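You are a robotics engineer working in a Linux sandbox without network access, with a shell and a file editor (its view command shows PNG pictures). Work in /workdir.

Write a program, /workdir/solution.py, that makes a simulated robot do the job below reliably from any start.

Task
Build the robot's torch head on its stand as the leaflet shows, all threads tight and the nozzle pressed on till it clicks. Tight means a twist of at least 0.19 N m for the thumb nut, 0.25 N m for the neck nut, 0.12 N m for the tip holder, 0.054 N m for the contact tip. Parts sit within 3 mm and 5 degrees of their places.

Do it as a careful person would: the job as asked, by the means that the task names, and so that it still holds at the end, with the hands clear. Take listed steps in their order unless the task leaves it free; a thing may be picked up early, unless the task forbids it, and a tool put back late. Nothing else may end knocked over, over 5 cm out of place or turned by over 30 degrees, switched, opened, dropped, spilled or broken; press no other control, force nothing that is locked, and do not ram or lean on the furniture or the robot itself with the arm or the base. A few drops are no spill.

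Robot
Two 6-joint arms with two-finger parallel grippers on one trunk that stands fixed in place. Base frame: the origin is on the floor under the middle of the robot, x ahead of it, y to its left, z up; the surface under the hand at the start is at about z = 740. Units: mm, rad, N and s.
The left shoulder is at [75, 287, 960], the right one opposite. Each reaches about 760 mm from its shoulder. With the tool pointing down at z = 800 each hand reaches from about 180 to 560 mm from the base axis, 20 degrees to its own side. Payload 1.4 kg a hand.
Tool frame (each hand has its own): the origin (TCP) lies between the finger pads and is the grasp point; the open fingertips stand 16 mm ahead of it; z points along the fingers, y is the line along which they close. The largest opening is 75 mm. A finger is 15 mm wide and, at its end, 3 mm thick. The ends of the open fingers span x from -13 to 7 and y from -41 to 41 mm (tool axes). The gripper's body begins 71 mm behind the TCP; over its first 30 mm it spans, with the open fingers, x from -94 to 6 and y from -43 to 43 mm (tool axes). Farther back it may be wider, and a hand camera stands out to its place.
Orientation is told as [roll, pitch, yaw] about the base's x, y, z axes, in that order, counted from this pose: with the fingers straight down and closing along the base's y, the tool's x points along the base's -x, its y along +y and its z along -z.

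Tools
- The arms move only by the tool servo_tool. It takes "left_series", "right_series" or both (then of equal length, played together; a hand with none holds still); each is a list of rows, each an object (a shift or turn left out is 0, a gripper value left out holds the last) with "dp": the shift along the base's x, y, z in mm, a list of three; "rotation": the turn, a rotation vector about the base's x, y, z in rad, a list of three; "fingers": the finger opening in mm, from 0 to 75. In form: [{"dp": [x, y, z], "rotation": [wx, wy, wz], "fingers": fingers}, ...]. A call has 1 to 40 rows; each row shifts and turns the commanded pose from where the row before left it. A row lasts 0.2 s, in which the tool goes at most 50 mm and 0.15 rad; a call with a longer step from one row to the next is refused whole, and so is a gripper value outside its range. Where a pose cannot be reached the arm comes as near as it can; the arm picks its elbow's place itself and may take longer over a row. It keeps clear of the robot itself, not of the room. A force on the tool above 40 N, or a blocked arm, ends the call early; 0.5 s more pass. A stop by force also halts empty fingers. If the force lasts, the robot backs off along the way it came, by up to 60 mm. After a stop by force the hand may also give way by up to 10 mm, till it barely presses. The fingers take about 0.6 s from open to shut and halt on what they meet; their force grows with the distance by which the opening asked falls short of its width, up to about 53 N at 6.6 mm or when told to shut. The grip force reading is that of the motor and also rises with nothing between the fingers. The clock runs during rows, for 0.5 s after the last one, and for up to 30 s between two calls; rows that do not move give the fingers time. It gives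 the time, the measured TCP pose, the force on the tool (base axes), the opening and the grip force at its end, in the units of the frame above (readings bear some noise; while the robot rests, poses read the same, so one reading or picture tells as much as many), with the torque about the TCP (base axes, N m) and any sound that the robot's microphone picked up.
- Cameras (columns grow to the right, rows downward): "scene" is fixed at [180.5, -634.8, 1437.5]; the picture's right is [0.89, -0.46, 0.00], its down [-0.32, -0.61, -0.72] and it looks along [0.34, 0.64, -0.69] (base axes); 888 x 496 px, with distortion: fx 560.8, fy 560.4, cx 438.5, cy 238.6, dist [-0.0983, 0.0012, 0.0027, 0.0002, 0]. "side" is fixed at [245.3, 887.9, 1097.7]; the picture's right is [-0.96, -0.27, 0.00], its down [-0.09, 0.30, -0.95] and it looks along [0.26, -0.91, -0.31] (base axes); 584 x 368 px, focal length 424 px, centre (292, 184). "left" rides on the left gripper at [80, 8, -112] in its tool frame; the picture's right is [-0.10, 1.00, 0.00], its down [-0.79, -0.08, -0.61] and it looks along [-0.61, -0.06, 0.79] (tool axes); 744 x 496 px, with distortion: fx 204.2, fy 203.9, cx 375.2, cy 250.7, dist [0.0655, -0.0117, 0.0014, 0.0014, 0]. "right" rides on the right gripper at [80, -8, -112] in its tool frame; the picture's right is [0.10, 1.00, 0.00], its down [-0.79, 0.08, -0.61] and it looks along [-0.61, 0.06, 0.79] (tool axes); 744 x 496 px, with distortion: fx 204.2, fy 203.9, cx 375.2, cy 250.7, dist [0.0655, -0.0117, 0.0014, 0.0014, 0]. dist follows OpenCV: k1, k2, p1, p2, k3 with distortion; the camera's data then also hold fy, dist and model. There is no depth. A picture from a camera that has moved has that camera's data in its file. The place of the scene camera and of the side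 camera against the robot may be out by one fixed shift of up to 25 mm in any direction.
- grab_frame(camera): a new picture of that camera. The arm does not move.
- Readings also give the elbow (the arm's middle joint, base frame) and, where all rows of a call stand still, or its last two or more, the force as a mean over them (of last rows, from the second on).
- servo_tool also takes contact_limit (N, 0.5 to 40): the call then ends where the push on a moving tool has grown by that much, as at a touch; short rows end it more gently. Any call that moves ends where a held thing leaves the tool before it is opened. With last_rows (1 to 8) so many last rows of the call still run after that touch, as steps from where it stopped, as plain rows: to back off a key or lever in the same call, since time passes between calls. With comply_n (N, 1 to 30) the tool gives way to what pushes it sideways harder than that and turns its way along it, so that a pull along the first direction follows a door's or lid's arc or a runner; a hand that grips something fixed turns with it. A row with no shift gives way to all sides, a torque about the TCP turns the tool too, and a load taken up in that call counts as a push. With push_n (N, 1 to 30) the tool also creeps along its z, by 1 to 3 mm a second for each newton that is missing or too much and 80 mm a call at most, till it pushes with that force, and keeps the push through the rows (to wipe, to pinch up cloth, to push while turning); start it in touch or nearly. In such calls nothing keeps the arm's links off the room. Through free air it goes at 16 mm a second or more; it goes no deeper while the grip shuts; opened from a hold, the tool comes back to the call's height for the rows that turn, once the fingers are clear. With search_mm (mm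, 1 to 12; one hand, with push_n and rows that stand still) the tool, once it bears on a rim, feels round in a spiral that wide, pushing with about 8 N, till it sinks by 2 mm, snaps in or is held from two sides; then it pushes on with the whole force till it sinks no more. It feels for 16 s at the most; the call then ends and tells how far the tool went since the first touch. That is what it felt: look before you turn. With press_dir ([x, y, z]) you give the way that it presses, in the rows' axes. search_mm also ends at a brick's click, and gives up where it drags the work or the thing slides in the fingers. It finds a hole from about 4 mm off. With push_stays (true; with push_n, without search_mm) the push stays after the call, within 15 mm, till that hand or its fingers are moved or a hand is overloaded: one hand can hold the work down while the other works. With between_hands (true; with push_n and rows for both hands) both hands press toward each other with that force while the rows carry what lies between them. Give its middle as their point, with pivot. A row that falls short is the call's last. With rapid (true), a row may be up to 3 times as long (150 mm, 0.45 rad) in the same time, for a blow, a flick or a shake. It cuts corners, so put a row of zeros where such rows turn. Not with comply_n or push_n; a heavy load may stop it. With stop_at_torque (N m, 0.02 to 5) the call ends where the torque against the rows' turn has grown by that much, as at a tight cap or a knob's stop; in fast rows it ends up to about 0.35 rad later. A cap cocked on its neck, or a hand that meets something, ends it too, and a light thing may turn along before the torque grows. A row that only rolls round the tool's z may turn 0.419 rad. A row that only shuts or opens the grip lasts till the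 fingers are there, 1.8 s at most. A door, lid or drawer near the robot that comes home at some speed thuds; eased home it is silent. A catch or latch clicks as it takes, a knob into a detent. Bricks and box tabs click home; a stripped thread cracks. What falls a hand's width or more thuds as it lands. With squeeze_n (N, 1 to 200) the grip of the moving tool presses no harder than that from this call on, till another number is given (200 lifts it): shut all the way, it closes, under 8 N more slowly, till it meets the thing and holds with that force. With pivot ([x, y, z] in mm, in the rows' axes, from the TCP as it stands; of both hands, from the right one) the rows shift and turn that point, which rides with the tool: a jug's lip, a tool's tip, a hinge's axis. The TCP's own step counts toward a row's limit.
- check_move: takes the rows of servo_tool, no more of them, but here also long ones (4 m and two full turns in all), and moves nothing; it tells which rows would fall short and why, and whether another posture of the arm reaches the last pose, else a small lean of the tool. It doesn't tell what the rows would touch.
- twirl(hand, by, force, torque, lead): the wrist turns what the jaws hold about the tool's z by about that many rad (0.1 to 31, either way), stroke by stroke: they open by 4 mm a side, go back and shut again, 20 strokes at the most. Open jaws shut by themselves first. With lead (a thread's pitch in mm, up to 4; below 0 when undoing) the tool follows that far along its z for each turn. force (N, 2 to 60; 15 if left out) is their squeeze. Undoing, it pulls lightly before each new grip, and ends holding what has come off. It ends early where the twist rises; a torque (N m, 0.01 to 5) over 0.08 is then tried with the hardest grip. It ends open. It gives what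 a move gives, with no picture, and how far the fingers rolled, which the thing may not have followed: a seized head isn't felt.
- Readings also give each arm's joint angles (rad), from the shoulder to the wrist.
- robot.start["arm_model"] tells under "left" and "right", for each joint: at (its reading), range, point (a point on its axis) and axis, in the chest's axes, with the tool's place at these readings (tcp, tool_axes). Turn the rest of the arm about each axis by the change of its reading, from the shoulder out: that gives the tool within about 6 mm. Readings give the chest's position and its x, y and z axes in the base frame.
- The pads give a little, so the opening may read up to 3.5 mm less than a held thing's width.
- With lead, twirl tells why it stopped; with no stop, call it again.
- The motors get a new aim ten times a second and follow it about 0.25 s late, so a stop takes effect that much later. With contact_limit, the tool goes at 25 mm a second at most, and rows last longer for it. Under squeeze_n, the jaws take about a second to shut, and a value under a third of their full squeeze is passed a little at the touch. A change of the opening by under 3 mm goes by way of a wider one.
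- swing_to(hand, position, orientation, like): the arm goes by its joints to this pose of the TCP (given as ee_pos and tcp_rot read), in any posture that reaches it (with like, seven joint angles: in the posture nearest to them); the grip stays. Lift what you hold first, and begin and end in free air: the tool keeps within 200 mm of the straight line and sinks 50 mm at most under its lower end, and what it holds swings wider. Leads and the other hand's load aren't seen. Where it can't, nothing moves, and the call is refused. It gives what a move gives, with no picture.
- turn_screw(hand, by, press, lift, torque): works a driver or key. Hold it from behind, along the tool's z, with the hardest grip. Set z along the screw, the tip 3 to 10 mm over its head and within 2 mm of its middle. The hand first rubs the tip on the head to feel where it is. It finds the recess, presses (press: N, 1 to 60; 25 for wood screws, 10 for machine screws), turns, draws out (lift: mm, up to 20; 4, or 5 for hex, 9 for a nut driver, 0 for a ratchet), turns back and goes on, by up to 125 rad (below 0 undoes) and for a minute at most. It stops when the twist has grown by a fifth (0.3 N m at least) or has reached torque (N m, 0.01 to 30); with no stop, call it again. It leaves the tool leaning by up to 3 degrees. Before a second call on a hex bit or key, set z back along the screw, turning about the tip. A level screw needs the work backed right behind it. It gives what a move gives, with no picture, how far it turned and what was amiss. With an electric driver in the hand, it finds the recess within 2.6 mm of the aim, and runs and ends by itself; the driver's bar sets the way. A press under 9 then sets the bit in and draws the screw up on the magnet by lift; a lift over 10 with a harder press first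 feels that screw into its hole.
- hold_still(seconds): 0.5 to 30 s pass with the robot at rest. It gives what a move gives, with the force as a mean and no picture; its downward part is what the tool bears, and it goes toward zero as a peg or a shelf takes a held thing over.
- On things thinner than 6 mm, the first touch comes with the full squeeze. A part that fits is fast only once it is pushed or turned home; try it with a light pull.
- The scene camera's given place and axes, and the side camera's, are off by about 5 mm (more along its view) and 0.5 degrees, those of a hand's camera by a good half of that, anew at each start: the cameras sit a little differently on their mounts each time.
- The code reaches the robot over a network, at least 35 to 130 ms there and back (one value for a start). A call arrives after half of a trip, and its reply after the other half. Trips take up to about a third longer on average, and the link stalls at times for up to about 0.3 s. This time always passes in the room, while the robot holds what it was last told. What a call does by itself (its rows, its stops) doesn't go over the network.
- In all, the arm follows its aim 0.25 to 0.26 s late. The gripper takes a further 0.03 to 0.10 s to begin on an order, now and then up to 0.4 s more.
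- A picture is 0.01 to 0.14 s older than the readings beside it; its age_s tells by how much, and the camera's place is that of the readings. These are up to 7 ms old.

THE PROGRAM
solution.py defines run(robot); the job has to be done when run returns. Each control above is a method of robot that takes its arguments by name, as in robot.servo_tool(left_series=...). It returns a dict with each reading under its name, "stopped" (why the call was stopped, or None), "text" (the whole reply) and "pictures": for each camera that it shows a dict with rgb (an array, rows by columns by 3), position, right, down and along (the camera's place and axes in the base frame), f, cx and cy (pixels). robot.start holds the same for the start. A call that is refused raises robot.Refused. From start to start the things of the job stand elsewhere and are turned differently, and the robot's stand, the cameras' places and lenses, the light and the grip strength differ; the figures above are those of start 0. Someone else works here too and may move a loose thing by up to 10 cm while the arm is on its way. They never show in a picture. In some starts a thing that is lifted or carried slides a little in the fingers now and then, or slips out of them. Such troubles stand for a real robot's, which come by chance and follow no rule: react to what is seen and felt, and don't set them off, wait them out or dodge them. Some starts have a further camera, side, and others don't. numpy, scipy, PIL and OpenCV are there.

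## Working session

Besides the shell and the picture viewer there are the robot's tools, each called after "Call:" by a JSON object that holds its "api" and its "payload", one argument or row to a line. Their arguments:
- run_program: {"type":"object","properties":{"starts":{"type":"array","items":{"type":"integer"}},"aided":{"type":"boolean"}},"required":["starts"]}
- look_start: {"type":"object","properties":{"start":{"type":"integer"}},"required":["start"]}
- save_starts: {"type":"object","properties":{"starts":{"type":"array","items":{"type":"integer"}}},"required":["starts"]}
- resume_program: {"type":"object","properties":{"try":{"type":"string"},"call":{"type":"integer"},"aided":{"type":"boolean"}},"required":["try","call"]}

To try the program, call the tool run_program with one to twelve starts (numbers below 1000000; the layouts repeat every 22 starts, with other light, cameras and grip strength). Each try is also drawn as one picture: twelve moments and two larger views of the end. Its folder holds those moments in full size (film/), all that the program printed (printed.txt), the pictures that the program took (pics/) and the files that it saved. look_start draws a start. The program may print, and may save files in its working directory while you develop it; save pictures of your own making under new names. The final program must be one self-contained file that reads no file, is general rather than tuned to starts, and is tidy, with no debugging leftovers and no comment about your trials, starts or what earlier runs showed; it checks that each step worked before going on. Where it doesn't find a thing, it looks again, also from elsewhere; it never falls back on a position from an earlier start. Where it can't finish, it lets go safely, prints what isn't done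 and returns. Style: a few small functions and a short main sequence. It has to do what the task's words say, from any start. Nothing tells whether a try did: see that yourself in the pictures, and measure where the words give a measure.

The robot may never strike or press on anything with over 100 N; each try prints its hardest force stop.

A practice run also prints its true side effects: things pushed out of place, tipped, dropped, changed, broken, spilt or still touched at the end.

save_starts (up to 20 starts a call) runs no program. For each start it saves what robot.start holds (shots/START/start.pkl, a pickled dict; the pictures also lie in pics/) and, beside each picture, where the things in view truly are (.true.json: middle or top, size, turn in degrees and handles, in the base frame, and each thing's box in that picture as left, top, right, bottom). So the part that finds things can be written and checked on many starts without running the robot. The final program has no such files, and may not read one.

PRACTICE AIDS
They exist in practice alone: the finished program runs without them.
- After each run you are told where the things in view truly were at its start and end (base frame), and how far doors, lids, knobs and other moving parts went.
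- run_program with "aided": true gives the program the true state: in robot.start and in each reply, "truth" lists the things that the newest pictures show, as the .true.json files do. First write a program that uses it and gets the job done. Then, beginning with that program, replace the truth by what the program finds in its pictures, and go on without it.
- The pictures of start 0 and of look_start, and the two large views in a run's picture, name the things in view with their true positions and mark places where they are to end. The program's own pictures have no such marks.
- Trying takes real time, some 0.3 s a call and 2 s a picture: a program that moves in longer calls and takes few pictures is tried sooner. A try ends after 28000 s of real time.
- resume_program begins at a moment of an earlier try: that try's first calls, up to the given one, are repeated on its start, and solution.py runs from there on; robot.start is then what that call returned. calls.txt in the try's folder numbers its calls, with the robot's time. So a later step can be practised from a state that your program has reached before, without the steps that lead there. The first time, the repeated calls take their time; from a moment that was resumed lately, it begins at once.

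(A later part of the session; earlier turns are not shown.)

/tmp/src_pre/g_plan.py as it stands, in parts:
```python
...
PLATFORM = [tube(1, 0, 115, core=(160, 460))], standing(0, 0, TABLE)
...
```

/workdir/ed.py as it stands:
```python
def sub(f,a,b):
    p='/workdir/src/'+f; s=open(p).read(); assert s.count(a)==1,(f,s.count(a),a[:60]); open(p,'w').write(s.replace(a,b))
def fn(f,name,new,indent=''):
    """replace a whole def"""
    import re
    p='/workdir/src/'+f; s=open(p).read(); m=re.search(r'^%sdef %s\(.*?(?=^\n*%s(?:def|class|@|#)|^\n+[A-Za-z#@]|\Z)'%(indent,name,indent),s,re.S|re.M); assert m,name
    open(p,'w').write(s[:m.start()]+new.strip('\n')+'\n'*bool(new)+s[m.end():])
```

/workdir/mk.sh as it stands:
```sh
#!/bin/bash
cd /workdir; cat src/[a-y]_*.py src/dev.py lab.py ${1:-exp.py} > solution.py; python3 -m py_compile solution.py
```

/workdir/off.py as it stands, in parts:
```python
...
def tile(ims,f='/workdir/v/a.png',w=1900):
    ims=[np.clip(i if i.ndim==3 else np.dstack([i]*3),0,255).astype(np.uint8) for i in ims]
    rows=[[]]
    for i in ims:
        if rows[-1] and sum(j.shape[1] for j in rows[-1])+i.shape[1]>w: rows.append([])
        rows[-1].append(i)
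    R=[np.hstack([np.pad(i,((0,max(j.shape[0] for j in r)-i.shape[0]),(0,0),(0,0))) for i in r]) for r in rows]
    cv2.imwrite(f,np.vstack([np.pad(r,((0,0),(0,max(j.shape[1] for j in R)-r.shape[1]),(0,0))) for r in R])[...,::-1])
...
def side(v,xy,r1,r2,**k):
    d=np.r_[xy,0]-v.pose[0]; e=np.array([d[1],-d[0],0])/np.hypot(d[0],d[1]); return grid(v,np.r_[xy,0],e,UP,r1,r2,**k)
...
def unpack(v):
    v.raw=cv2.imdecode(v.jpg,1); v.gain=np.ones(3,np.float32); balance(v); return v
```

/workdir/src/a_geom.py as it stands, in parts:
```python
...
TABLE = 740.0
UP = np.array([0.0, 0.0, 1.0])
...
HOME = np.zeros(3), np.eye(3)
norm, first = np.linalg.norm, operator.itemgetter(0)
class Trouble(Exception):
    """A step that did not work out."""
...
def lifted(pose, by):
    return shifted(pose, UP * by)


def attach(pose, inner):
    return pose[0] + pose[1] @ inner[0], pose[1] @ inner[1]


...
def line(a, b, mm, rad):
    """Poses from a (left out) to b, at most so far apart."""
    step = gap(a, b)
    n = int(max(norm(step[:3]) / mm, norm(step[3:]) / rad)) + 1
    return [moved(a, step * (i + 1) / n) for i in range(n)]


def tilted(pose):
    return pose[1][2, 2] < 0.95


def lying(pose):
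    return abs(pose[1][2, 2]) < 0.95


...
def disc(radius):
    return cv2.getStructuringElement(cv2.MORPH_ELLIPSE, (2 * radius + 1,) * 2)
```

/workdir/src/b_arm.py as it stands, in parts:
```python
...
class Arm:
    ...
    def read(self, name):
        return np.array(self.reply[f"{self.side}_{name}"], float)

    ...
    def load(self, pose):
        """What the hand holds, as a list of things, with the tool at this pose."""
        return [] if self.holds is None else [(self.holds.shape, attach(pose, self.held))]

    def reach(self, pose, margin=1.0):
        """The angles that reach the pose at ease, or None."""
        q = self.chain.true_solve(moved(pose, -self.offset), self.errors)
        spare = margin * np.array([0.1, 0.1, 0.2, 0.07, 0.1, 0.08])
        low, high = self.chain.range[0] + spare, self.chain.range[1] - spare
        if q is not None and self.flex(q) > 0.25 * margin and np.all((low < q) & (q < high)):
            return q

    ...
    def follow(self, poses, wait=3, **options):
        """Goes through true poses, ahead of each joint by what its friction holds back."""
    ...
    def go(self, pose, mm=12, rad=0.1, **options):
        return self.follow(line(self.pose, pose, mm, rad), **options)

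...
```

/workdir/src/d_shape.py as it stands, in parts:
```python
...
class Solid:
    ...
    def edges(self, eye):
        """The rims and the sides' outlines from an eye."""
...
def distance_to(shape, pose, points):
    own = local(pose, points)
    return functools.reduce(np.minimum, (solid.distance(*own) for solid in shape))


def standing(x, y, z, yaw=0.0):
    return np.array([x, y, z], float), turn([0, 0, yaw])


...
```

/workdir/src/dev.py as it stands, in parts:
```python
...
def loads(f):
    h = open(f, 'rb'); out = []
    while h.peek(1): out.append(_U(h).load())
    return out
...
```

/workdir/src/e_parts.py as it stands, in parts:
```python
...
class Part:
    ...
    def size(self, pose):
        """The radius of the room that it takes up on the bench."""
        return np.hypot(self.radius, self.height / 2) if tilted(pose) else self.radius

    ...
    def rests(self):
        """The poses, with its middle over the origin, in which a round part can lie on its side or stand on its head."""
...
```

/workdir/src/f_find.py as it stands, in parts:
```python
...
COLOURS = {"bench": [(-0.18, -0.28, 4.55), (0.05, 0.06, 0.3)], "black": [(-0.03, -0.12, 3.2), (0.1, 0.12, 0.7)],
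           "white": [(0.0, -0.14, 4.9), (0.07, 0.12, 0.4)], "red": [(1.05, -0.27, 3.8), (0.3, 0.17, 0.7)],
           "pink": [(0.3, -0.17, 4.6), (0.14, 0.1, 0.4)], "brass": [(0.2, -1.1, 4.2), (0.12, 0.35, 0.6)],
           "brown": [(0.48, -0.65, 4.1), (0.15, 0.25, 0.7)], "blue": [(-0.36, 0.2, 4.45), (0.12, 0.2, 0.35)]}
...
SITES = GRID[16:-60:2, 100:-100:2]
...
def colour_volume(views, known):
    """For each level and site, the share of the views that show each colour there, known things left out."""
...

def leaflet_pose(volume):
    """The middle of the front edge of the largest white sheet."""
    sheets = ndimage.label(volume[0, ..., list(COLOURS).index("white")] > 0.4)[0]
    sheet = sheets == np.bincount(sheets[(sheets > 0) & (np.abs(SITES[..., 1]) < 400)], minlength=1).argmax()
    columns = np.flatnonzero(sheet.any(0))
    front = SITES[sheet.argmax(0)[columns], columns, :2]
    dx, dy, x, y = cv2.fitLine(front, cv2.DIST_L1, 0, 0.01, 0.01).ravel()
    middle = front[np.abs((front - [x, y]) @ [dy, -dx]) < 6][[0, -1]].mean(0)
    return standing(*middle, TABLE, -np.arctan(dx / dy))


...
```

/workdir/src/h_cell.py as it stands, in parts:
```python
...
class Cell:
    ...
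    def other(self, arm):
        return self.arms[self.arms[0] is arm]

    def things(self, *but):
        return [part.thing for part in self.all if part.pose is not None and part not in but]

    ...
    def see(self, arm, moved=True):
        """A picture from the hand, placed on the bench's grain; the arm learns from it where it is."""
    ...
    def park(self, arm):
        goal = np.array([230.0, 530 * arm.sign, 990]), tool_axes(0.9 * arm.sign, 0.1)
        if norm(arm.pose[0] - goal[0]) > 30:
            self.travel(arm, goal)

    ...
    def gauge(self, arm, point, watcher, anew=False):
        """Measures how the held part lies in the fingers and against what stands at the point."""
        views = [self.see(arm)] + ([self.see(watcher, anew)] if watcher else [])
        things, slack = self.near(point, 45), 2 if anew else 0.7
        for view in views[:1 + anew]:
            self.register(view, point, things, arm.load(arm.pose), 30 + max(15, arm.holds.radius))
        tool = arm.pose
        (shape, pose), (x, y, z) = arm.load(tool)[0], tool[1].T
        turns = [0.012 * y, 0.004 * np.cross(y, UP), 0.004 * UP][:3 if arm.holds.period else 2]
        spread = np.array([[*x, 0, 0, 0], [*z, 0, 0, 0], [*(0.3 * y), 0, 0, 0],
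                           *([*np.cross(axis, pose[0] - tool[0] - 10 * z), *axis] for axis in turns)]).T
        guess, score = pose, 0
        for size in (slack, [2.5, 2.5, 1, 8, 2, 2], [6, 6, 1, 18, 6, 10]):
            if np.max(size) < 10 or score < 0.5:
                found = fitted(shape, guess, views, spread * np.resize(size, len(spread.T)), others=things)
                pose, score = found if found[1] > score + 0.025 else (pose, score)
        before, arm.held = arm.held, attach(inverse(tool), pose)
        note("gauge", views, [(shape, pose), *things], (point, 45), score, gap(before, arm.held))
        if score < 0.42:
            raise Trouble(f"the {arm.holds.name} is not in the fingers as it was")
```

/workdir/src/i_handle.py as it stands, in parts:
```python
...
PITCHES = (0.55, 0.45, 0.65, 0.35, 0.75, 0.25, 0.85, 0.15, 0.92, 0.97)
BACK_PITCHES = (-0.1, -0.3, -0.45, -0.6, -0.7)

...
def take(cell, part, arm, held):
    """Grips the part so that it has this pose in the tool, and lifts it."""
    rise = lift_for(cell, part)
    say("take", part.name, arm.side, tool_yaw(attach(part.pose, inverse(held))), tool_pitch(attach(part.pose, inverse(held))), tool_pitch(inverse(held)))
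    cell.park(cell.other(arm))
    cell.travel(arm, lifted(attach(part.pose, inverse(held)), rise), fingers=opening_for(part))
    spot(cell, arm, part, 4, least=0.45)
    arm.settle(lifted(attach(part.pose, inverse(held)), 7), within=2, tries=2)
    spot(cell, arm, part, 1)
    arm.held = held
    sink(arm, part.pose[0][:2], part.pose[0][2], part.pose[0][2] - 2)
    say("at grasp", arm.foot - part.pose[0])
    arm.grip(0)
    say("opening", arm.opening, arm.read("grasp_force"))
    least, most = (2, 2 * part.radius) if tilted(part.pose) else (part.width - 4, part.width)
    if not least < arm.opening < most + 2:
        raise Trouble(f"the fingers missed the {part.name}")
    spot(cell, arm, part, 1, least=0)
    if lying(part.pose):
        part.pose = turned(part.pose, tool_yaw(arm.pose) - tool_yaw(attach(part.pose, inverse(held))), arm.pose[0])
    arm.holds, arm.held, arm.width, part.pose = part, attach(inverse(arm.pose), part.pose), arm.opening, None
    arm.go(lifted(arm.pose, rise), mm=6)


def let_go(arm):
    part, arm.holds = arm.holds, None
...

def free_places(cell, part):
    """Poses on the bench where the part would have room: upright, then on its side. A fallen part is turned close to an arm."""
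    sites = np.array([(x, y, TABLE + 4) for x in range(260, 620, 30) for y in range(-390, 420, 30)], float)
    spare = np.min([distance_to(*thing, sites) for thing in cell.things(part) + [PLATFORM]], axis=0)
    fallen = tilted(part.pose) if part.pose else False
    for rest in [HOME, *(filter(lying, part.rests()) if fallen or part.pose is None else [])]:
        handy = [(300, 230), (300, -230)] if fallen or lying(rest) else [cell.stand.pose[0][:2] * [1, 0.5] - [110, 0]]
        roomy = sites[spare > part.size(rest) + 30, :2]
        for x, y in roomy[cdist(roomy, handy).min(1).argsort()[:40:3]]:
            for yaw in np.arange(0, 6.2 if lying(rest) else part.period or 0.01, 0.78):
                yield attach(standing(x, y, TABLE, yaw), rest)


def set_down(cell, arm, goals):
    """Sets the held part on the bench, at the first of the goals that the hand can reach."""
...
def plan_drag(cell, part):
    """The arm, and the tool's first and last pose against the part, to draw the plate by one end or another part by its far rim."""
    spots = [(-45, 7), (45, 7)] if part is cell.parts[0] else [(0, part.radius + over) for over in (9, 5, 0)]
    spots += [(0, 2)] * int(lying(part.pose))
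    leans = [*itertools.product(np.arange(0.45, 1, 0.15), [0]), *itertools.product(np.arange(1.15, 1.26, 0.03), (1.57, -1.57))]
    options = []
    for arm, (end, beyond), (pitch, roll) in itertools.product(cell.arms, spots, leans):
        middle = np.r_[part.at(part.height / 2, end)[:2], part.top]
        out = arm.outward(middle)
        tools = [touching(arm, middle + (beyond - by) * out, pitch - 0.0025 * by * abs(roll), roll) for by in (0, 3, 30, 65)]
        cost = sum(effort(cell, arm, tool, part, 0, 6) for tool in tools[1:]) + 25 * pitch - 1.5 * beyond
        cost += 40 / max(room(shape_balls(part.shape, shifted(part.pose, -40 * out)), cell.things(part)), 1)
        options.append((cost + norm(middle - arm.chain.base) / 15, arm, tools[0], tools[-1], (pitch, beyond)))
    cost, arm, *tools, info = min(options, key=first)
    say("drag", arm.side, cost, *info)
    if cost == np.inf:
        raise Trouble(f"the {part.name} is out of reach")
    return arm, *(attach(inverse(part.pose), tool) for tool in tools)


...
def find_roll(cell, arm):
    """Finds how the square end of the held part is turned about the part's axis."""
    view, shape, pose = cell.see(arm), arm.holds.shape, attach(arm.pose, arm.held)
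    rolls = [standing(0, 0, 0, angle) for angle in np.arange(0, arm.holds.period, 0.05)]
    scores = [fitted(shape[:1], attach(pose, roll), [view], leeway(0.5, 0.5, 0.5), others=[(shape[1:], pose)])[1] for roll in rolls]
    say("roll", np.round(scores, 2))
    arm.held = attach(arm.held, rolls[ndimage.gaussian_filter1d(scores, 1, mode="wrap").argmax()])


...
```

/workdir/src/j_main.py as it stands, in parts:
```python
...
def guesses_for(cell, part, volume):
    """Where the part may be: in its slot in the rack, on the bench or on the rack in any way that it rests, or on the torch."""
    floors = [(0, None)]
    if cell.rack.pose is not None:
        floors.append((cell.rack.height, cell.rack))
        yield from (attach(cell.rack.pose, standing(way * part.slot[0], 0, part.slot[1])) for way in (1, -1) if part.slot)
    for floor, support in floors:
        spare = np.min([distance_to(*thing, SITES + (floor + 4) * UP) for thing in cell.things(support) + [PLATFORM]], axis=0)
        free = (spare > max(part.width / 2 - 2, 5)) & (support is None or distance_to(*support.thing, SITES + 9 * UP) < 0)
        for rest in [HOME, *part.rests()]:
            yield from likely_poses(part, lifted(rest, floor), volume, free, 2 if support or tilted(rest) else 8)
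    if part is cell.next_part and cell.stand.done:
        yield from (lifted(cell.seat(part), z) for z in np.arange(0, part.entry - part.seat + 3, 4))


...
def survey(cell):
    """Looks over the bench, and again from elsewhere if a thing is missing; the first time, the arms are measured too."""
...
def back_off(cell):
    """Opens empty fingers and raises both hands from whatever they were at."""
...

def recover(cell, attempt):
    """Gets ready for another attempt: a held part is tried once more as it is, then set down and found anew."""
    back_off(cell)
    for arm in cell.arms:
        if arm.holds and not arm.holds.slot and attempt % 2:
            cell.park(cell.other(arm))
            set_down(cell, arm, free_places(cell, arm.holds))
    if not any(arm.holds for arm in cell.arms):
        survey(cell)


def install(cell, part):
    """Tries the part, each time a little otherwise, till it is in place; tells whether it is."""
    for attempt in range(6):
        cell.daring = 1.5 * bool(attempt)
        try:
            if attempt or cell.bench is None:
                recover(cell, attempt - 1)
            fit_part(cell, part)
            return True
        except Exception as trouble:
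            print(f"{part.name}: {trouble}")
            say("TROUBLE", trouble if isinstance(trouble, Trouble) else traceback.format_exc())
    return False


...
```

View /workdir/v/a.png

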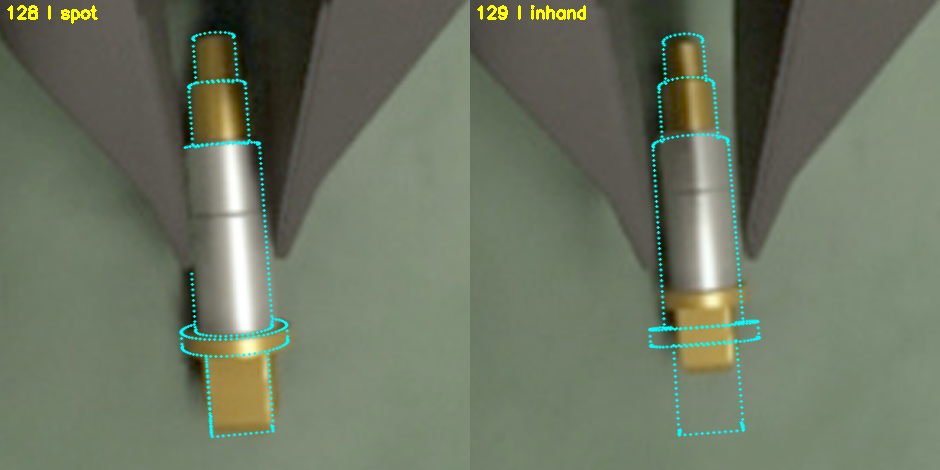

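```bash
cd /workdir; python3 - <<'E'
exec(open('ed.py').read())
sub('i_handle.py','BACK_PITCHES = (-0.1, -0.3, -0.45, -0.6, -0.7)','BACK_PITCHES = (-0.1, -0.3, -0.45, -0.57, -0.64)')
sub('i_handle.py','''    arm.go(lifted(arm.pose, rise), mm=6)


def let_go''','''    rise_by(arm, rise, 0)


def let_go''')
fn('i_handle.py','rise_by','''
def rise_by(arm, height, margin=0.7):
    """Goes straight up, as far as the arm reaches."""
    poses = line(arm.pose, lifted(arm.pose, height), 5, 1)
    arm.follow(itertools.takewhile(lambda pose: arm.reach(pose, margin) is not None, poses))
''')
sub('i_handle.py','''    spots = [(-45, 7), (45, 7)] if part is cell.parts[0] else [(0, part.radius + over) for over in (9, 5, 0)]
    spots += [(0, 2)] * int(lying(part.pose))
''','''    overs = (9, 5, 0, -5) if lying(part.pose) else (9, 5, 0)
    spots = [(-45, 7), (45, 7)] if part is cell.parts[0] else [(0, max(part.radius + over, 4)) for over in overs]
''')
fn('i_handle.py','free_places','''
def free_places(cell, part):
    """Poses on the bench where the part would have room, upright or on its side. A fallen part is turned close to an arm."""
    sites = np.array([(x, y, TABLE + 4) for x in range(260, 620, 30) for y in range(-390, 420, 30)], float)
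    spare = np.min([distance_to(*thing, sites) for thing in cell.things(part) + [PLATFORM]], axis=0)
    fallen = part.pose is not None and tilted(part.pose)
    sides = [*filter(lying, part.rests())] if fallen or part.pose is None else []
    for rest in [*sides, HOME] if part.slot else [HOME, *sides]:
        handy = [(300, 230), (300, -230)] if fallen or lying(rest) else [cell.stand.pose[0][:2] * [1, 0.5] - [110, 0]]
        roomy = sites[spare > part.size(rest) + 30, :2]
        for x, y in roomy[cdist(roomy, handy).min(1).argsort()[:40:3]]:
            for yaw in np.arange(0, 6.2 if lying(rest) else part.period or 0.01, 0.78):
                yield attach(standing(x, y, TABLE, yaw), rest)
''')
sub('i_handle.py','''    view, shape, pose = cell.see(arm), arm.holds.shape, attach(arm.pose, arm.held)
''','''    view = cell.gauge(arm, arm.foot, None)
    shape, pose = arm.load(arm.pose)[0]
''')
sub('h_cell.py','''        for view in views[:1 + anew]:
''','''        for view in views[:1 + anew] if things else []:
''')
sub('h_cell.py','''            raise Trouble(f"the {arm.holds.name} is not in the fingers as it was")
''','''            raise Trouble(f"the {arm.holds.name} is not in the fingers as it was")
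        return views[0]
''')
sub('h_cell.py','against what stands at the point."""','against what stands at the point; gives the hand\'s picture."""')
fn('j_main.py','recover','''
def recover(cell, failures):
    """Gets ready for another attempt: a held part is first tried again as it is, then set down and found anew."""
    back_off(cell)
    for arm in cell.arms:
        if arm.holds and failures % (4 if arm.holds.slot else 2) == 0:
            cell.park(cell.other(arm))
            set_down(cell, arm, free_places(cell, arm.holds))
    if not any(arm.holds for arm in cell.arms):
        survey(cell)
''')
sub('j_main.py','recover(cell, attempt - 1)','recover(cell, attempt)')
sub('j_main.py','for attempt in range(6):','for attempt in range(8):')
sub('f_find.py','''def leaflet_pose(volume):''','''def largest(mask):
    patches = ndimage.label(mask)[0]
    return patches == np.bincount(patches[mask], minlength=1).argmax()


def bench_top(volume):
    """A mask of the sites that lie well within the bench's edges."""
    bare = largest(ndimage.binary_opening(volume[0, ..., 0] > 0.6, iterations=4))
    top = cv2.fillConvexPoly(np.zeros(bare.shape, np.uint8), cv2.convexHull(cv2.findNonZero(np.uint8(bare))), 1)
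    return cv2.erode(top, disc(3)) > 0


def leaflet_pose(volume):''')
sub('f_find.py','''    sheets = ndimage.label(volume[0, ..., list(COLOURS).index("white")] > 0.4)[0]
    sheet = sheets == np.bincount(sheets[(sheets > 0) & (np.abs(SITES[..., 1]) < 400)], minlength=1).argmax()
''','''    sheet = largest((volume[0, ..., list(COLOURS).index("white")] > 0.4) & (np.abs(SITES[..., 1]) < 480))
''')
sub('j_main.py','''(support is None or distance_to(*support.thing, SITES + 9 * UP) < 0)''','''(distance_to(*support.thing, SITES + 9 * UP) < 0 if support else bench_top(volume))''')
sub('j_main.py','2 if support or tilted(rest) else 8','3 if support or tilted(rest) else 8')
E
cat > t69.py <<'E'
exec(open('off.py').read())
ims=[]
for run in sys.argv[1:]:
  S=loads(f'runs/{run}/shots.pkl'); C=load(sorted(glob.glob(f'runs/{run}/st_[01].pkl'))[0])['cell']
  V=[unpack(s[1]) for s in itertools.takewhile(lambda s:s[0]=='survey',S)]; del S
  vol=colour_volume(V,[]); pal=np.array([[60,90,60],[0,0,0],[255,255,255],[255,0,0],[255,150,200],[230,220,0],[160,80,0],[0,100,255]])
  im=vol[0]@pal; m=bench_top(vol); im[m^ndimage.binary_erosion(m)]=[0,255,255]; ims.append(im[::-1,::-1]); print(run,norm(leaflet_pose(vol)[0]-C.leaflet.pose[0]).round(1),end=' ')
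tile(ims,w=1600)
E
python3 t69.py 054_start{38,4,6,7,9,12} 051_start{130,131,125,123,127,128}
```

```text
054_start38 0.0 054_start4 0.0 054_start6 0.0 054_start7 0.0 054_start9 0.0 054_start12 0.0 051_start130 0.0 051_start131 0.0 051_start125 0.0 051_start123 0.0 051_start127 0.0 051_start128 0.0 
```

View /workdir/v/a.png

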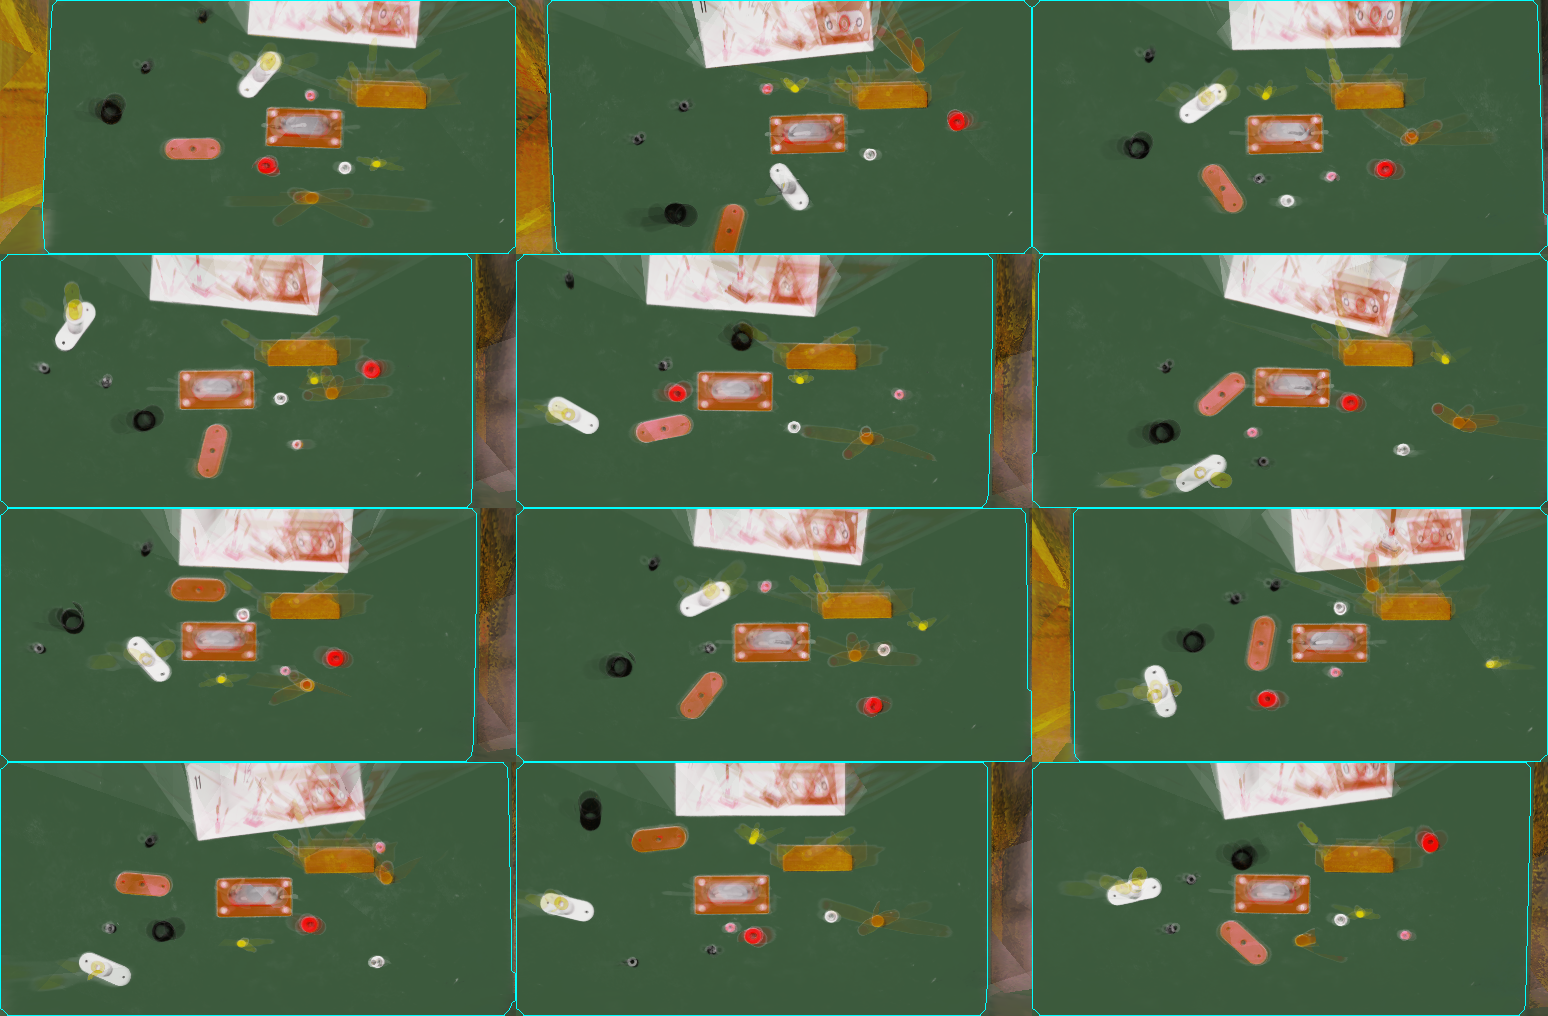

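```bash
cd /workdir; B=0.003 python3 dry.py 3 20 | cut -c1-200; ./mk.sh; rm -rf src_old6; cp -r src src_old6
```

```text
3 | 30 | 4990
20 | 28 | 4271 |  plate:inf | insulating plate: dragged
```

Call:
{"api": "run_program", "payload": {
  "starts": [110,111,112,113,114,115,116,117,118,119,146,148]
}}

```text
start 110: the program ran to its end; ended at 2869 s after 1269 calls; force stops 0; side effects: none; picture: runs/055_start110/film.png
truly, at the start (base frame, mm): insulating plate middle [340.0, 234.0, 745.0], turned 81.0 degrees; torch body middle [334.0, -47.0, 766.0], turned -141.0 degrees; rubber boot middle [616.0, 336.0, 755.0], turned 130.0 degrees; torch neck middle [570.0, -155.0, 808.0], turned -90.0 degrees; wire liner middle [570.0, -215.0, 768.0], turned -90.0 degrees; insulator sleeve middle [303.0, -259.0, 747.0], turned -19.0 degrees; gas diffuser middle [607.0, -104.0, 746.0], turned -173.0 degrees; thumb nut middle [594.0, 96.0, 749.0], turned 169.0 degrees; thumb nut middle [287.0, 435.0, 749.0], turned -5.0 degrees; neck nut middle [420.0, -338.0, 749.0], turned -171.0 degrees; tip holder middle [486.0, -124.0, 758.0], turned 170.0 degrees; contact tip middle [570.0, -270.0, 791.0], turned -90.0 degrees; gas nozzle middle [392.0, -184.0, 777.0], turned -43.0 degrees
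truly, at the end (base frame, mm): insulating plate middle [490.0, 1.0, 773.0], turned 90.0 degrees; torch body middle [491.0, 0.0, 804.0], turned -90.0 degrees; rubber boot middle [491.0, 0.0, 801.0], turned 85.0 degrees; torch neck middle [491.0, 0.0, 856.0], turned -88.0 degrees; insulator sleeve middle [491.0, -1.0, 883.0], turned 19.0 degrees; gas diffuser middle [491.0, 0.0, 919.0], turned -150.0 degrees; thumb nut middle [490.0, 50.0, 795.0], turned 118.0 degrees; thumb nut middle [490.0, -50.0, 795.0], turned -160.0 degrees; neck nut middle [491.0, 0.0, 829.0], turned -150.0 degrees; tip holder middle [491.0, 0.0, 908.0], turned 140.0 degrees; gas nozzle middle [491.0, -1.0, 916.0], turned -22.0 degrees
NOT DONE []  1267  2967 state 13 calls 1267 cpu 147 MB 240

start 111: the program ran to its end; ended at 3170 s after 1383 calls; force stops 0; side effects: none; picture: runs/055_start111/film.png
truly, at the start (base frame, mm): insulating plate middle [475.0, 368.0, 745.0], turned 146.0 degrees; torch body middle [327.0, 175.0, 766.0], turned -180.0 degrees; rubber boot middle [632.0, 403.0, 755.0], turned -48.0 degrees; torch neck middle [570.0, -5.0, 808.0], turned -90.0 degrees; wire liner middle [570.0, -65.0, 768.0], turned -90.0 degrees; insulator sleeve middle [627.0, -253.0, 747.0], turned -39.0 degrees; gas diffuser middle [458.0, -205.0, 746.0], turned -44.0 degrees; thumb nut middle [442.0, 609.0, 749.0], turned 104.0 degrees; thumb nut middle [437.0, 548.0, 749.0], turned 64.0 degrees; neck nut middle [572.0, 130.0, 749.0], turned 114.0 degrees; tip holder middle [611.0, -176.0, 758.0], turned -105.0 degrees; contact tip middle [570.0, -120.0, 791.0], turned -90.0 degrees; gas nozzle middle [430.0, 142.0, 777.0], turned 79.0 degrees
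truly, at the end (base frame, mm): insulating plate middle [490.0, 149.0, 773.0], turned 89.0 degrees; torch body middle [490.0, 151.0, 804.0], turned -90.0 degrees; rubber boot middle [491.0, 150.0, 801.0], turned -77.0 degrees; torch neck middle [491.0, 150.0, 856.0], turned -89.0 degrees; insulator sleeve middle [491.0, 151.0, 883.0], turned 33.0 degrees; gas diffuser middle [491.0, 150.0, 919.0], turned -19.0 degrees; thumb nut middle [490.0, 100.0, 795.0], turned -16.0 degrees; thumb nut middle [490.0, 200.0, 795.0], turned -42.0 degrees; neck nut middle [490.0, 151.0, 829.0], turned 99.0 degrees; contact tip middle [491.0, 150.0, 934.0], turned -53.0 degrees; gas nozzle middle [490.0, 151.0, 917.0], turned 50.0 degrees
insulator sleeve: the insulator sleeve is not where it was
NOT DONE []  1381  2945 state 13 calls 1381 cpu 177 MB 261

start 112: the program ran to its end; ended at 3050 s after 1282 calls; force stops 0; side effects: none; picture: runs/055_start112/film.png
truly, at the start (base frame, mm): insulating plate middle [276.0, 270.0, 745.0], turned 108.0 degrees; torch body middle [542.0, 234.0, 766.0], turned 31.0 degrees; rubber boot middle [641.0, 386.0, 755.0], turned 47.0 degrees; torch neck middle [570.0, -105.0, 808.0], turned -90.0 degrees; wire liner middle [570.0, -165.0, 768.0], turned -90.0 degrees; insulator sleeve middle [421.0, -171.0, 747.0], turned -28.0 degrees; gas diffuser middle [563.0, 102.0, 746.0], turned -148.0 degrees; thumb nut middle [582.0, 495.0, 749.0], turned -35.0 degrees; thumb nut middle [391.0, 100.0, 749.0], turned 23.0 degrees; neck nut middle [493.0, -252.0, 749.0], turned 111.0 degrees; tip holder middle [492.0, -79.0, 758.0], turned 58.0 degrees; contact tip middle [570.0, -220.0, 791.0], turned -90.0 degrees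; gas nozzle middle [368.0, -26.0, 777.0], turned 160.0 degrees
truly, at the end (base frame, mm): insulating plate middle [490.0, 51.0, 773.0], turned 90.0 degrees; torch body middle [491.0, 50.0, 804.0], turned 90.0 degrees; rubber boot middle [491.0, 50.0, 801.0], turned 2.0 degrees; torch neck middle [491.0, 51.0, 856.0], turned -90.0 degrees; insulator sleeve middle [491.0, 51.0, 883.0], turned -6.0 degrees; gas diffuser middle [491.0, 51.0, 919.0], turned -141.0 degrees; thumb nut middle [490.0, 100.0, 795.0], turned -121.0 degrees; thumb nut middle [490.0, 0.0, 795.0], turned 6.0 degrees; neck nut middle [491.0, 50.0, 829.0], turned 131.0 degrees; tip holder middle [491.0, 51.0, 908.0], turned 26.0 degrees; contact tip middle [491.0, 51.0, 934.0], turned -55.0 degrees; gas nozzle middle [491.0, 51.0, 916.0], turned -177.0 degrees
torch body: the torch body is not where it was
wire liner: the wire liner is not in the fingers as it was
NOT DONE []  1280  2843 state 13 calls 1280 cpu 169 MB 259

start 113: the program ran to its end; ended at 2998 s after 1308 calls; force stops 0; side effects: none; picture: runs/055_start113/film.png
truly, at the start (base frame, mm): insulating plate middle [334.0, 59.0, 745.0], turned 114.0 degrees; torch body middle [509.0, 485.0, 766.0], turned -100.0 degrees; rubber boot middle [321.0, 249.0, 755.0], turned 96.0 degrees; torch neck middle [570.0, -155.0, 808.0], turned -90.0 degrees; wire liner middle [570.0, -215.0, 768.0], turned -90.0 degrees; insulator sleeve middle [422.0, 11.0, 747.0], turned -71.0 degrees; gas diffuser middle [309.0, -210.0, 746.0], turned 22.0 degrees; thumb nut middle [547.0, 120.0, 749.0], turned 174.0 degrees; thumb nut middle [553.0, 22.0, 749.0], turned -140.0 degrees; neck nut middle [562.0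, -373.0, 749.0], turned -88.0 degrees; tip holder middle [614.0, 8.0, 758.0], turned -153.0 degrees; contact tip middle [570.0, -270.0, 791.0], turned -90.0 degrees; gas nozzle middle [346.0, -159.0, 777.0], turned 111.0 degrees
truly, at the end (base frame, mm): insulating plate middle [490.0, 0.0, 773.0], turned 90.0 degrees; torch body middle [491.0, 1.0, 804.0], turned -90.0 degrees; rubber boot middle [491.0, 0.0, 801.0], turned 102.0 degrees; torch neck middle [491.0, 0.0, 856.0], turned -88.0 degrees; insulator sleeve middle [491.0, 1.0, 883.0], turned -32.0 degrees; gas diffuser middle [491.0, 0.0, 919.0], turned 12.0 degrees; thumb nut middle [490.0, 50.0, 795.0], turned 70.0 degrees; thumb nut middle [490.0, -50.0, 795.0], turned 153.0 degrees; neck nut middle [491.0, 1.0, 829.0], turned -66.0 degrees; tip holder middle [491.0, 0.0, 908.0], turned -166.0 degrees; contact tip middle [491.0, 0.0, 934.0], turned -56.0 degrees; gas nozzle middle [491.0, 1.0, 916.0], turned 116.0 degrees
NOT DONE []  1306  2890 state 13 calls 1306 cpu 150 MB 245

start 114: the program ran to its end; ended at 3975 s after 1608 calls; force stops 0; side effects: none; picture: runs/055_start114/film.png
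truly, at the start (base frame, mm): insulating plate middle [256.0, 155.0, 745.0], turned -17.0 degrees; torch body middle [361.0, -1.0, 766.0], turned 35.0 degrees; rubber boot middle [303.0, 286.0, 755.0], turned -141.0 degrees; torch neck middle [570.0, -205.0, 808.0], turned -90.0 degrees; wire liner middle [570.0, -265.0, 768.0], turned -90.0 degrees; insulator sleeve middle [435.0, -204.0, 747.0], turned -179.0 degrees; gas diffuser middle [605.0, 48.0, 746.0], turned -51.0 degrees; thumb nut middle [567.0, 258.0, 749.0], turned 134.0 degrees; thumb nut middle [488.0, 372.0, 749.0], turned 118.0 degrees; neck nut middle [508.0, -424.0, 749.0], turned 114.0 degrees; tip holder middle [606.0, -21.0, 758.0], turned 175.0 degrees; contact tip middle [570.0, -320.0, 791.0], turned -90.0 degrees; gas nozzle middle [654.0, -330.0, 777.0], turned 32.0 degrees
truly, at the end (base frame, mm): insulating plate middle [489.0, -50.0, 773.0], turned -90.0 degrees; torch body middle [490.0, -49.0, 804.0], turned 90.0 degrees; rubber boot middle [491.0, -48.0, 801.0], turned -168.0 degrees; torch neck middle [490.0, -50.0, 856.0], turned -90.0 degrees; wire liner middle [490.0, -49.0, 886.0], turned -54.0 degrees; insulator sleeve middle [490.0, -49.0, 883.0], turned -154.0 degrees; gas diffuser middle [489.0, -50.0, 919.0], turned -62.0 degrees; thumb nut middle [490.0, 0.0, 795.0], turned 65.0 degrees; thumb nut middle [490.0, -100.0, 795.0], turned 2.0 degrees; neck nut middle [490.0, -49.0, 829.0], turned 142.0 degrees; tip holder middle [490.0, -50.0, 908.0], turned 167.0 degrees; contact tip middle [490.0, -50.0, 934.0], turned -50.0 degrees; gas nozzle middle [487.0, -51.0, 917.0], turned 59.0 degrees
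gas nozzle: the gas nozzle is 4 mm from its place
gas nozzle: the gas nozzle is 4 mm from its place
gas nozzle: the gas nozzle is 4 mm from its place
gas nozzle: the gas nozzle is 4 mm from its place
gas nozzle: the gas nozzle is 4 mm from its place
gas nozzle: the gas nozzle is 4 mm from its place
gas nozzle: the gas nozzle is 4 mm from its place
gas nozzle: the gas nozzle is 4 mm from its place
NOT DONE ['gas nozzle']  1606  3590 state 13 calls 1606 cpu 325 MB 268

start 115: the program ran to its end; ended at 2913 s after 1250 calls; force stops 0; side effects: none; picture: runs/055_start115/film.png
truly, at the start (base frame, mm): insulating plate middle [489.0, 389.0, 745.0], turned 51.0 degrees; torch body middle [697.0, 389.0, 766.0], turned 179.0 degrees; rubber boot middle [343.0, 491.0, 755.0], turned 106.0 degrees; torch neck middle [570.0, -55.0, 808.0], turned -90.0 degrees; wire liner middle [570.0, -115.0, 768.0], turned -90.0 degrees; insulator sleeve middle [650.0, -14.0, 747.0], turned 91.0 degrees; gas diffuser middle [519.0, 294.0, 746.0], turned 38.0 degrees; thumb nut middle [497.0, 552.0, 749.0], turned -171.0 degrees; thumb nut middle [613.0, 171.0, 749.0], turned -100.0 degrees; neck nut middle [425.0, 106.0, 749.0], turned -159.0 degrees; tip holder middle [562.0, 16.0, 758.0], turned 26.0 degrees; contact tip middle [570.0, -170.0, 791.0], turned -90.0 degrees; gas nozzle middle [378.0, 14.0, 777.0], turned -58.0 degrees
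truly, at the end (base frame, mm): insulating plate middle [489.0, 100.0, 773.0], turned -90.0 degrees; torch body middle [490.0, 99.0, 804.0], turned 90.0 degrees; rubber boot middle [491.0, 99.0, 801.0], turned 33.0 degrees; torch neck middle [490.0, 99.0, 856.0], turned -90.0 degrees; insulator sleeve middle [490.0, 100.0, 883.0], turned 137.0 degrees; gas diffuser middle [490.0, 99.0, 919.0], turned 19.0 degrees; thumb nut middle [490.0, 50.0, 795.0], turned 70.0 degrees; thumb nut middle [490.0, 150.0, 795.0], turned -136.0 degrees; neck nut middle [490.0, 99.0, 829.0], turned 158.0 degrees; tip holder middle [490.0, 99.0, 908.0], turned -16.0 degrees; contact tip middle [490.0, 99.0, 934.0], turned -77.0 degrees; gas nozzle middle [490.0, 100.0, 917.0], turned -45.0 degrees
NOT DONE []  1248  2780 state 13 calls 1248 cpu 145 MB 245

start 116: the program ran to its end; ended at 3208 s after 1448 calls; force stops 0; side effects: none; picture: runs/055_start116/film.png
truly, at the start (base frame, mm): insulating plate middle [359.0, 209.0, 745.0], turned 33.0 degrees; torch body middle [572.0, 254.0, 766.0], turned 124.0 degrees; rubber boot middle [464.0, 417.0, 755.0], turned 32.0 degrees; torch neck middle [570.0, -105.0, 808.0], turned -90.0 degrees; wire liner middle [570.0, -165.0, 768.0], turned -90.0 degrees; insulator sleeve middle [324.0, 49.0, 747.0], turned 99.0 degrees; gas diffuser middle [382.0, -65.0, 746.0], turned -58.0 degrees; thumb nut middle [690.0, 385.0, 749.0], turned -136.0 degrees; thumb nut middle [381.0, 120.0, 749.0], turned 51.0 degrees; neck nut middle [397.0, -199.0, 749.0], turned -22.0 degrees; tip holder middle [588.0, 96.0, 758.0], turned -147.0 degrees; contact tip middle [570.0, -220.0, 791.0], turned -90.0 degrees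; gas nozzle middle [472.0, -269.0, 777.0], turned -57.0 degrees
truly, at the end (base frame, mm): insulating plate middle [490.0, 51.0, 773.0], turned 90.0 degrees; torch body middle [491.0, 50.0, 804.0], turned 90.0 degrees; rubber boot middle [492.0, 49.0, 801.0], turned -27.0 degrees; torch neck middle [491.0, 49.0, 856.0], turned -88.0 degrees; insulator sleeve middle [491.0, 49.0, 883.0], turned 106.0 degrees; gas diffuser middle [491.0, 49.0, 919.0], turned -33.0 degrees; thumb nut middle [490.0, 100.0, 795.0], turned 138.0 degrees; thumb nut middle [490.0, 0.0, 795.0], turned 39.0 degrees; neck nut middle [491.0, 50.0, 829.0], turned -18.0 degrees; tip holder middle [491.0, 49.0, 908.0], turned -145.0 degrees; contact tip middle [491.0, 49.0, 934.0], turned -56.0 degrees; gas nozzle middle [491.0, 50.0, 916.0], turned -16.0 degrees
wire liner: the wire liner is not in the fingers as it was
NOT DONE []  1446  3122 state 13 calls 1446 cpu 162 MB 250

start 117: the program ran to its end; ended at 2747 s after 1258 calls; force stops 0; side effects: none; picture: runs/055_start117/film.png
truly, at the start (base frame, mm): insulating plate middle [338.0, 163.0, 745.0], turned -15.0 degrees; torch body middle [649.0, 501.0, 766.0], turned -36.0 degrees; rubber boot middle [416.0, 330.0, 755.0], turned -63.0 degrees; torch neck middle [570.0, -5.0, 808.0], turned -90.0 degrees; wire liner middle [570.0, -65.0, 768.0], turned -90.0 degrees; insulator sleeve middle [468.0, -10.0, 747.0], turned -139.0 degrees; gas diffuser middle [352.0, -53.0, 746.0], turned -75.0 degrees; thumb nut middle [544.0, 574.0, 749.0], turned -28.0 degrees; thumb nut middle [508.0, 425.0, 749.0], turned -132.0 degrees; neck nut middle [535.0, -239.0, 749.0], turned 54.0 degrees; tip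 holder middle [511.0, -94.0, 758.0], turned 89.0 degrees; contact tip middle [570.0, -120.0, 791.0], turned -90.0 degrees; gas nozzle middle [480.0, -138.0, 777.0], turned 167.0 degrees
truly, at the end (base frame, mm): insulating plate middle [489.0, 151.0, 773.0], turned -90.0 degrees; torch body middle [491.0, 149.0, 804.0], turned -90.0 degrees; rubber boot middle [491.0, 149.0, 801.0], turned -109.0 degrees; torch neck middle [490.0, 149.0, 856.0], turned -90.0 degrees; insulator sleeve middle [491.0, 149.0, 883.0], turned -117.0 degrees; gas diffuser middle [490.0, 149.0, 919.0], turned -31.0 degrees; thumb nut middle [490.0, 200.0, 795.0], turned -130.0 degrees; thumb nut middle [490.0, 100.0, 795.0], turned 125.0 degrees; neck nut middle [491.0, 149.0, 829.0], turned 75.0 degrees; tip holder middle [490.0, 149.0, 908.0], turned 110.0 degrees; contact tip middle [490.0, 149.0, 934.0], turned -74.0 degrees; gas nozzle middle [490.0, 149.0, 916.0], turned -171.0 degrees
NOT DONE []  1256  2662 state 13 calls 1256 cpu 151 MB 252

start 118: the program ran to its end; ended at 3035 s after 1255 calls; force stops 0; side effects: none; picture: runs/055_start118/film.png
truly, at the start (base frame, mm): insulating plate middle [380.0, 104.0, 745.0], turned 41.0 degrees; torch body middle [625.0, 286.0, 766.0], turned 17.0 degrees; rubber boot middle [493.0, 351.0, 755.0], turned -94.0 degrees; torch neck middle [570.0, -155.0, 808.0], turned -90.0 degrees; wire liner middle [570.0, -215.0, 768.0], turned -90.0 degrees; insulator sleeve middle [495.0, -150.0, 747.0], turned 78.0 degrees; gas diffuser middle [520.0, 137.0, 746.0], turned 129.0 degrees; thumb nut middle [291.0, 269.0, 749.0], turned -125.0 degrees; thumb nut middle [573.0, 483.0, 749.0], turned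 -163.0 degrees; neck nut middle [705.0, -280.0, 749.0], turned 48.0 degrees; tip holder middle [472.0, -276.0, 758.0], turned 39.0 degrees; contact tip middle [570.0, -270.0, 791.0], turned -90.0 degrees; gas nozzle middle [372.0, -288.0, 777.0], turned 170.0 degrees
truly, at the end (base frame, mm): insulating plate middle [490.0, 1.0, 773.0], turned 90.0 degrees; torch body middle [490.0, -1.0, 804.0], turned -90.0 degrees; rubber boot middle [491.0, -1.0, 801.0], turned -148.0 degrees; torch neck middle [490.0, -1.0, 856.0], turned -89.0 degrees; insulator sleeve middle [490.0, -1.0, 883.0], turned 92.0 degrees; thumb nut middle [490.0, 50.0, 795.0], turned -141.0 degrees; thumb nut middle [490.0, -50.0, 795.0], turned 77.0 degrees; neck nut middle [490.0, -1.0, 829.0], turned 27.0 degrees; contact tip middle [490.0, -1.0, 934.0], turned -61.0 degrees; gas nozzle middle [489.0, -1.0, 916.0], turned -160.0 degrees
NOT DONE []  1253  2951 state 13 calls 1253 cpu 142 MB 246

start 119: the program ran to its end; ended at 2975 s after 1295 calls; force stops 0; side effects: none; picture: runs/055_start119/film.png
truly, at the start (base frame, mm): insulating plate middle [396.0, 327.0, 745.0], turned -78.0 degrees; torch body middle [425.0, 550.0, 766.0], turned -118.0 degrees; rubber boot middle [618.0, 135.0, 755.0], turned 172.0 degrees; torch neck middle [570.0, -5.0, 808.0], turned -90.0 degrees; wire liner middle [570.0, -65.0, 768.0], turned -90.0 degrees; insulator sleeve middle [404.0, 1.0, 747.0], turned -108.0 degrees; gas diffuser middle [488.0, -261.0, 746.0], turned 110.0 degrees; thumb nut middle [550.0, 330.0, 749.0], turned 47.0 degrees; thumb nut middle [752.0, 565.0, 749.0], turned -175.0 degrees; neck nut middle [483.0, 294.0, 749.0], turned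 -139.0 degrees; tip holder middle [521.0, -12.0, 758.0], turned 161.0 degrees; contact tip middle [570.0, -120.0, 791.0], turned -90.0 degrees; gas nozzle middle [378.0, -182.0, 777.0], turned 0.0 degrees
truly, at the end (base frame, mm): insulating plate middle [490.0, 149.0, 773.0], turned -90.0 degrees; torch body middle [491.0, 151.0, 804.0], turned -90.0 degrees; rubber boot middle [491.0, 151.0, 801.0], turned 180.0 degrees; torch neck middle [490.0, 150.0, 856.0], turned -89.0 degrees; insulator sleeve middle [491.0, 150.0, 883.0], turned -86.0 degrees; gas diffuser middle [491.0, 151.0, 919.0], turned 148.0 degrees; thumb nut middle [490.0, 100.0, 795.0], turned -35.0 degrees; thumb nut middle [490.0, 200.0, 795.0], turned 133.0 degrees; neck nut middle [491.0, 151.0, 829.0], turned 155.0 degrees; tip holder middle [490.0, 150.0, 908.0], turned 130.0 degrees; contact tip middle [490.0, 150.0, 934.0], turned -73.0 degrees; gas nozzle middle [490.0, 151.0, 916.0], turned 39.0 degrees
neck nut: the neck nut is not where it was
NOT DONE []  1293  2799 state 13 calls 1293 cpu 196 MB 270

start 146: the program ran to its end; ended at 3467 s after 1441 calls; force stops 0; side effects: none; picture: runs/055_start146/film.png
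truly, at the start (base frame, mm): insulating plate middle [658.0, 340.0, 745.0], turned 104.0 degrees; torch body middle [484.0, 278.0, 766.0], turned -164.0 degrees; rubber boot middle [498.0, 472.0, 755.0], turned 24.0 degrees; torch neck middle [570.0, -105.0, 808.0], turned -90.0 degrees; wire liner middle [570.0, -165.0, 768.0], turned -90.0 degrees; insulator sleeve middle [622.0, 48.0, 747.0], turned 92.0 degrees; gas diffuser middle [444.0, -107.0, 746.0], turned -172.0 degrees; thumb nut middle [524.0, 186.0, 749.0], turned 108.0 degrees; thumb nut middle [622.0, 235.0, 749.0], turned -96.0 degrees; neck nut middle [368.0, 99.0, 749.0], turned 143.0 degrees; tip holder middle [388.0, -235.0, 758.0], turned -180.0 degrees; contact tip middle [570.0, -220.0, 791.0], turned -90.0 degrees; gas nozzle middle [482.0, -373.0, 777.0], turned -110.0 degrees
truly, at the end (base frame, mm): insulating plate middle [490.0, 49.0, 773.0], turned 90.0 degrees; torch body middle [490.0, 49.0, 804.0], turned 90.0 degrees; rubber boot middle [491.0, 49.0, 801.0], turned -28.0 degrees; torch neck middle [490.0, 49.0, 856.0], turned -88.0 degrees; insulator sleeve middle [490.0, 49.0, 883.0], turned 135.0 degrees; thumb nut middle [490.0, 0.0, 795.0], turned 26.0 degrees; thumb nut middle [490.0, 100.0, 795.0], turned -163.0 degrees; neck nut middle [490.0, 49.0, 829.0], turned 123.0 degrees; tip holder middle [490.0, 49.0, 908.0], turned -167.0 degrees; contact tip middle [490.0, 49.0, 934.0], turned -63.0 degrees; gas nozzle middle [490.0, 50.0, 916.0], turned -61.0 degrees
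NOT DONE []  1439  3287 state 13 calls 1439 cpu 167 MB 251

start 148: the program ran to its end; ended at 2977 s after 1369 calls; force stops 0; side effects: none; picture: runs/055_start148/film.png
truly, at the start (base frame, mm): insulating plate middle [429.0, 226.0, 745.0], turned -87.0 degrees; torch body middle [618.0, 66.0, 766.0], turned 141.0 degrees; rubber boot middle [510.0, 433.0, 755.0], turned -27.0 degrees; torch neck middle [570.0, -205.0, 808.0], turned -90.0 degrees; wire liner middle [570.0, -265.0, 768.0], turned -90.0 degrees; insulator sleeve middle [395.0, -155.0, 747.0], turned 56.0 degrees; gas diffuser middle [571.0, -63.0, 746.0], turned 98.0 degrees; thumb nut middle [753.0, 214.0, 749.0], turned -18.0 degrees; thumb nut middle [624.0, 351.0, 749.0], turned 79.0 degrees; neck nut middle [393.0, 42.0, 749.0], turned -117.0 degrees; tip holder middle [408.0, -234.0, 758.0], turned 163.0 degrees; contact tip middle [570.0, -320.0, 791.0], turned -90.0 degrees; gas nozzle middle [317.0, -77.0, 777.0], turned 124.0 degrees
truly, at the end (base frame, mm): insulating plate middle [491.0, -51.0, 773.0], turned -90.0 degrees; torch body middle [490.0, -50.0, 804.0], turned 89.0 degrees; rubber boot middle [491.0, -51.0, 801.0], turned -76.0 degrees; torch neck middle [490.0, -50.0, 856.0], turned -88.0 degrees; insulator sleeve middle [491.0, -50.0, 883.0], turned 60.0 degrees; gas diffuser middle [490.0, -50.0, 919.0], turned 69.0 degrees; thumb nut middle [490.0, -100.0, 795.0], turned -122.0 degrees; thumb nut middle [490.0, 0.0, 795.0], turned 9.0 degrees; neck nut middle [490.0, -50.0, 829.0], turned -134.0 degrees; tip holder middle [490.0, -50.0, 908.0], turned 163.0 degrees; gas nozzle middle [490.0, -51.0, 916.0], turned 110.0 degrees
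NOT DONE []  1367  2936 state 13 calls 1367 cpu 175 MB 262
```

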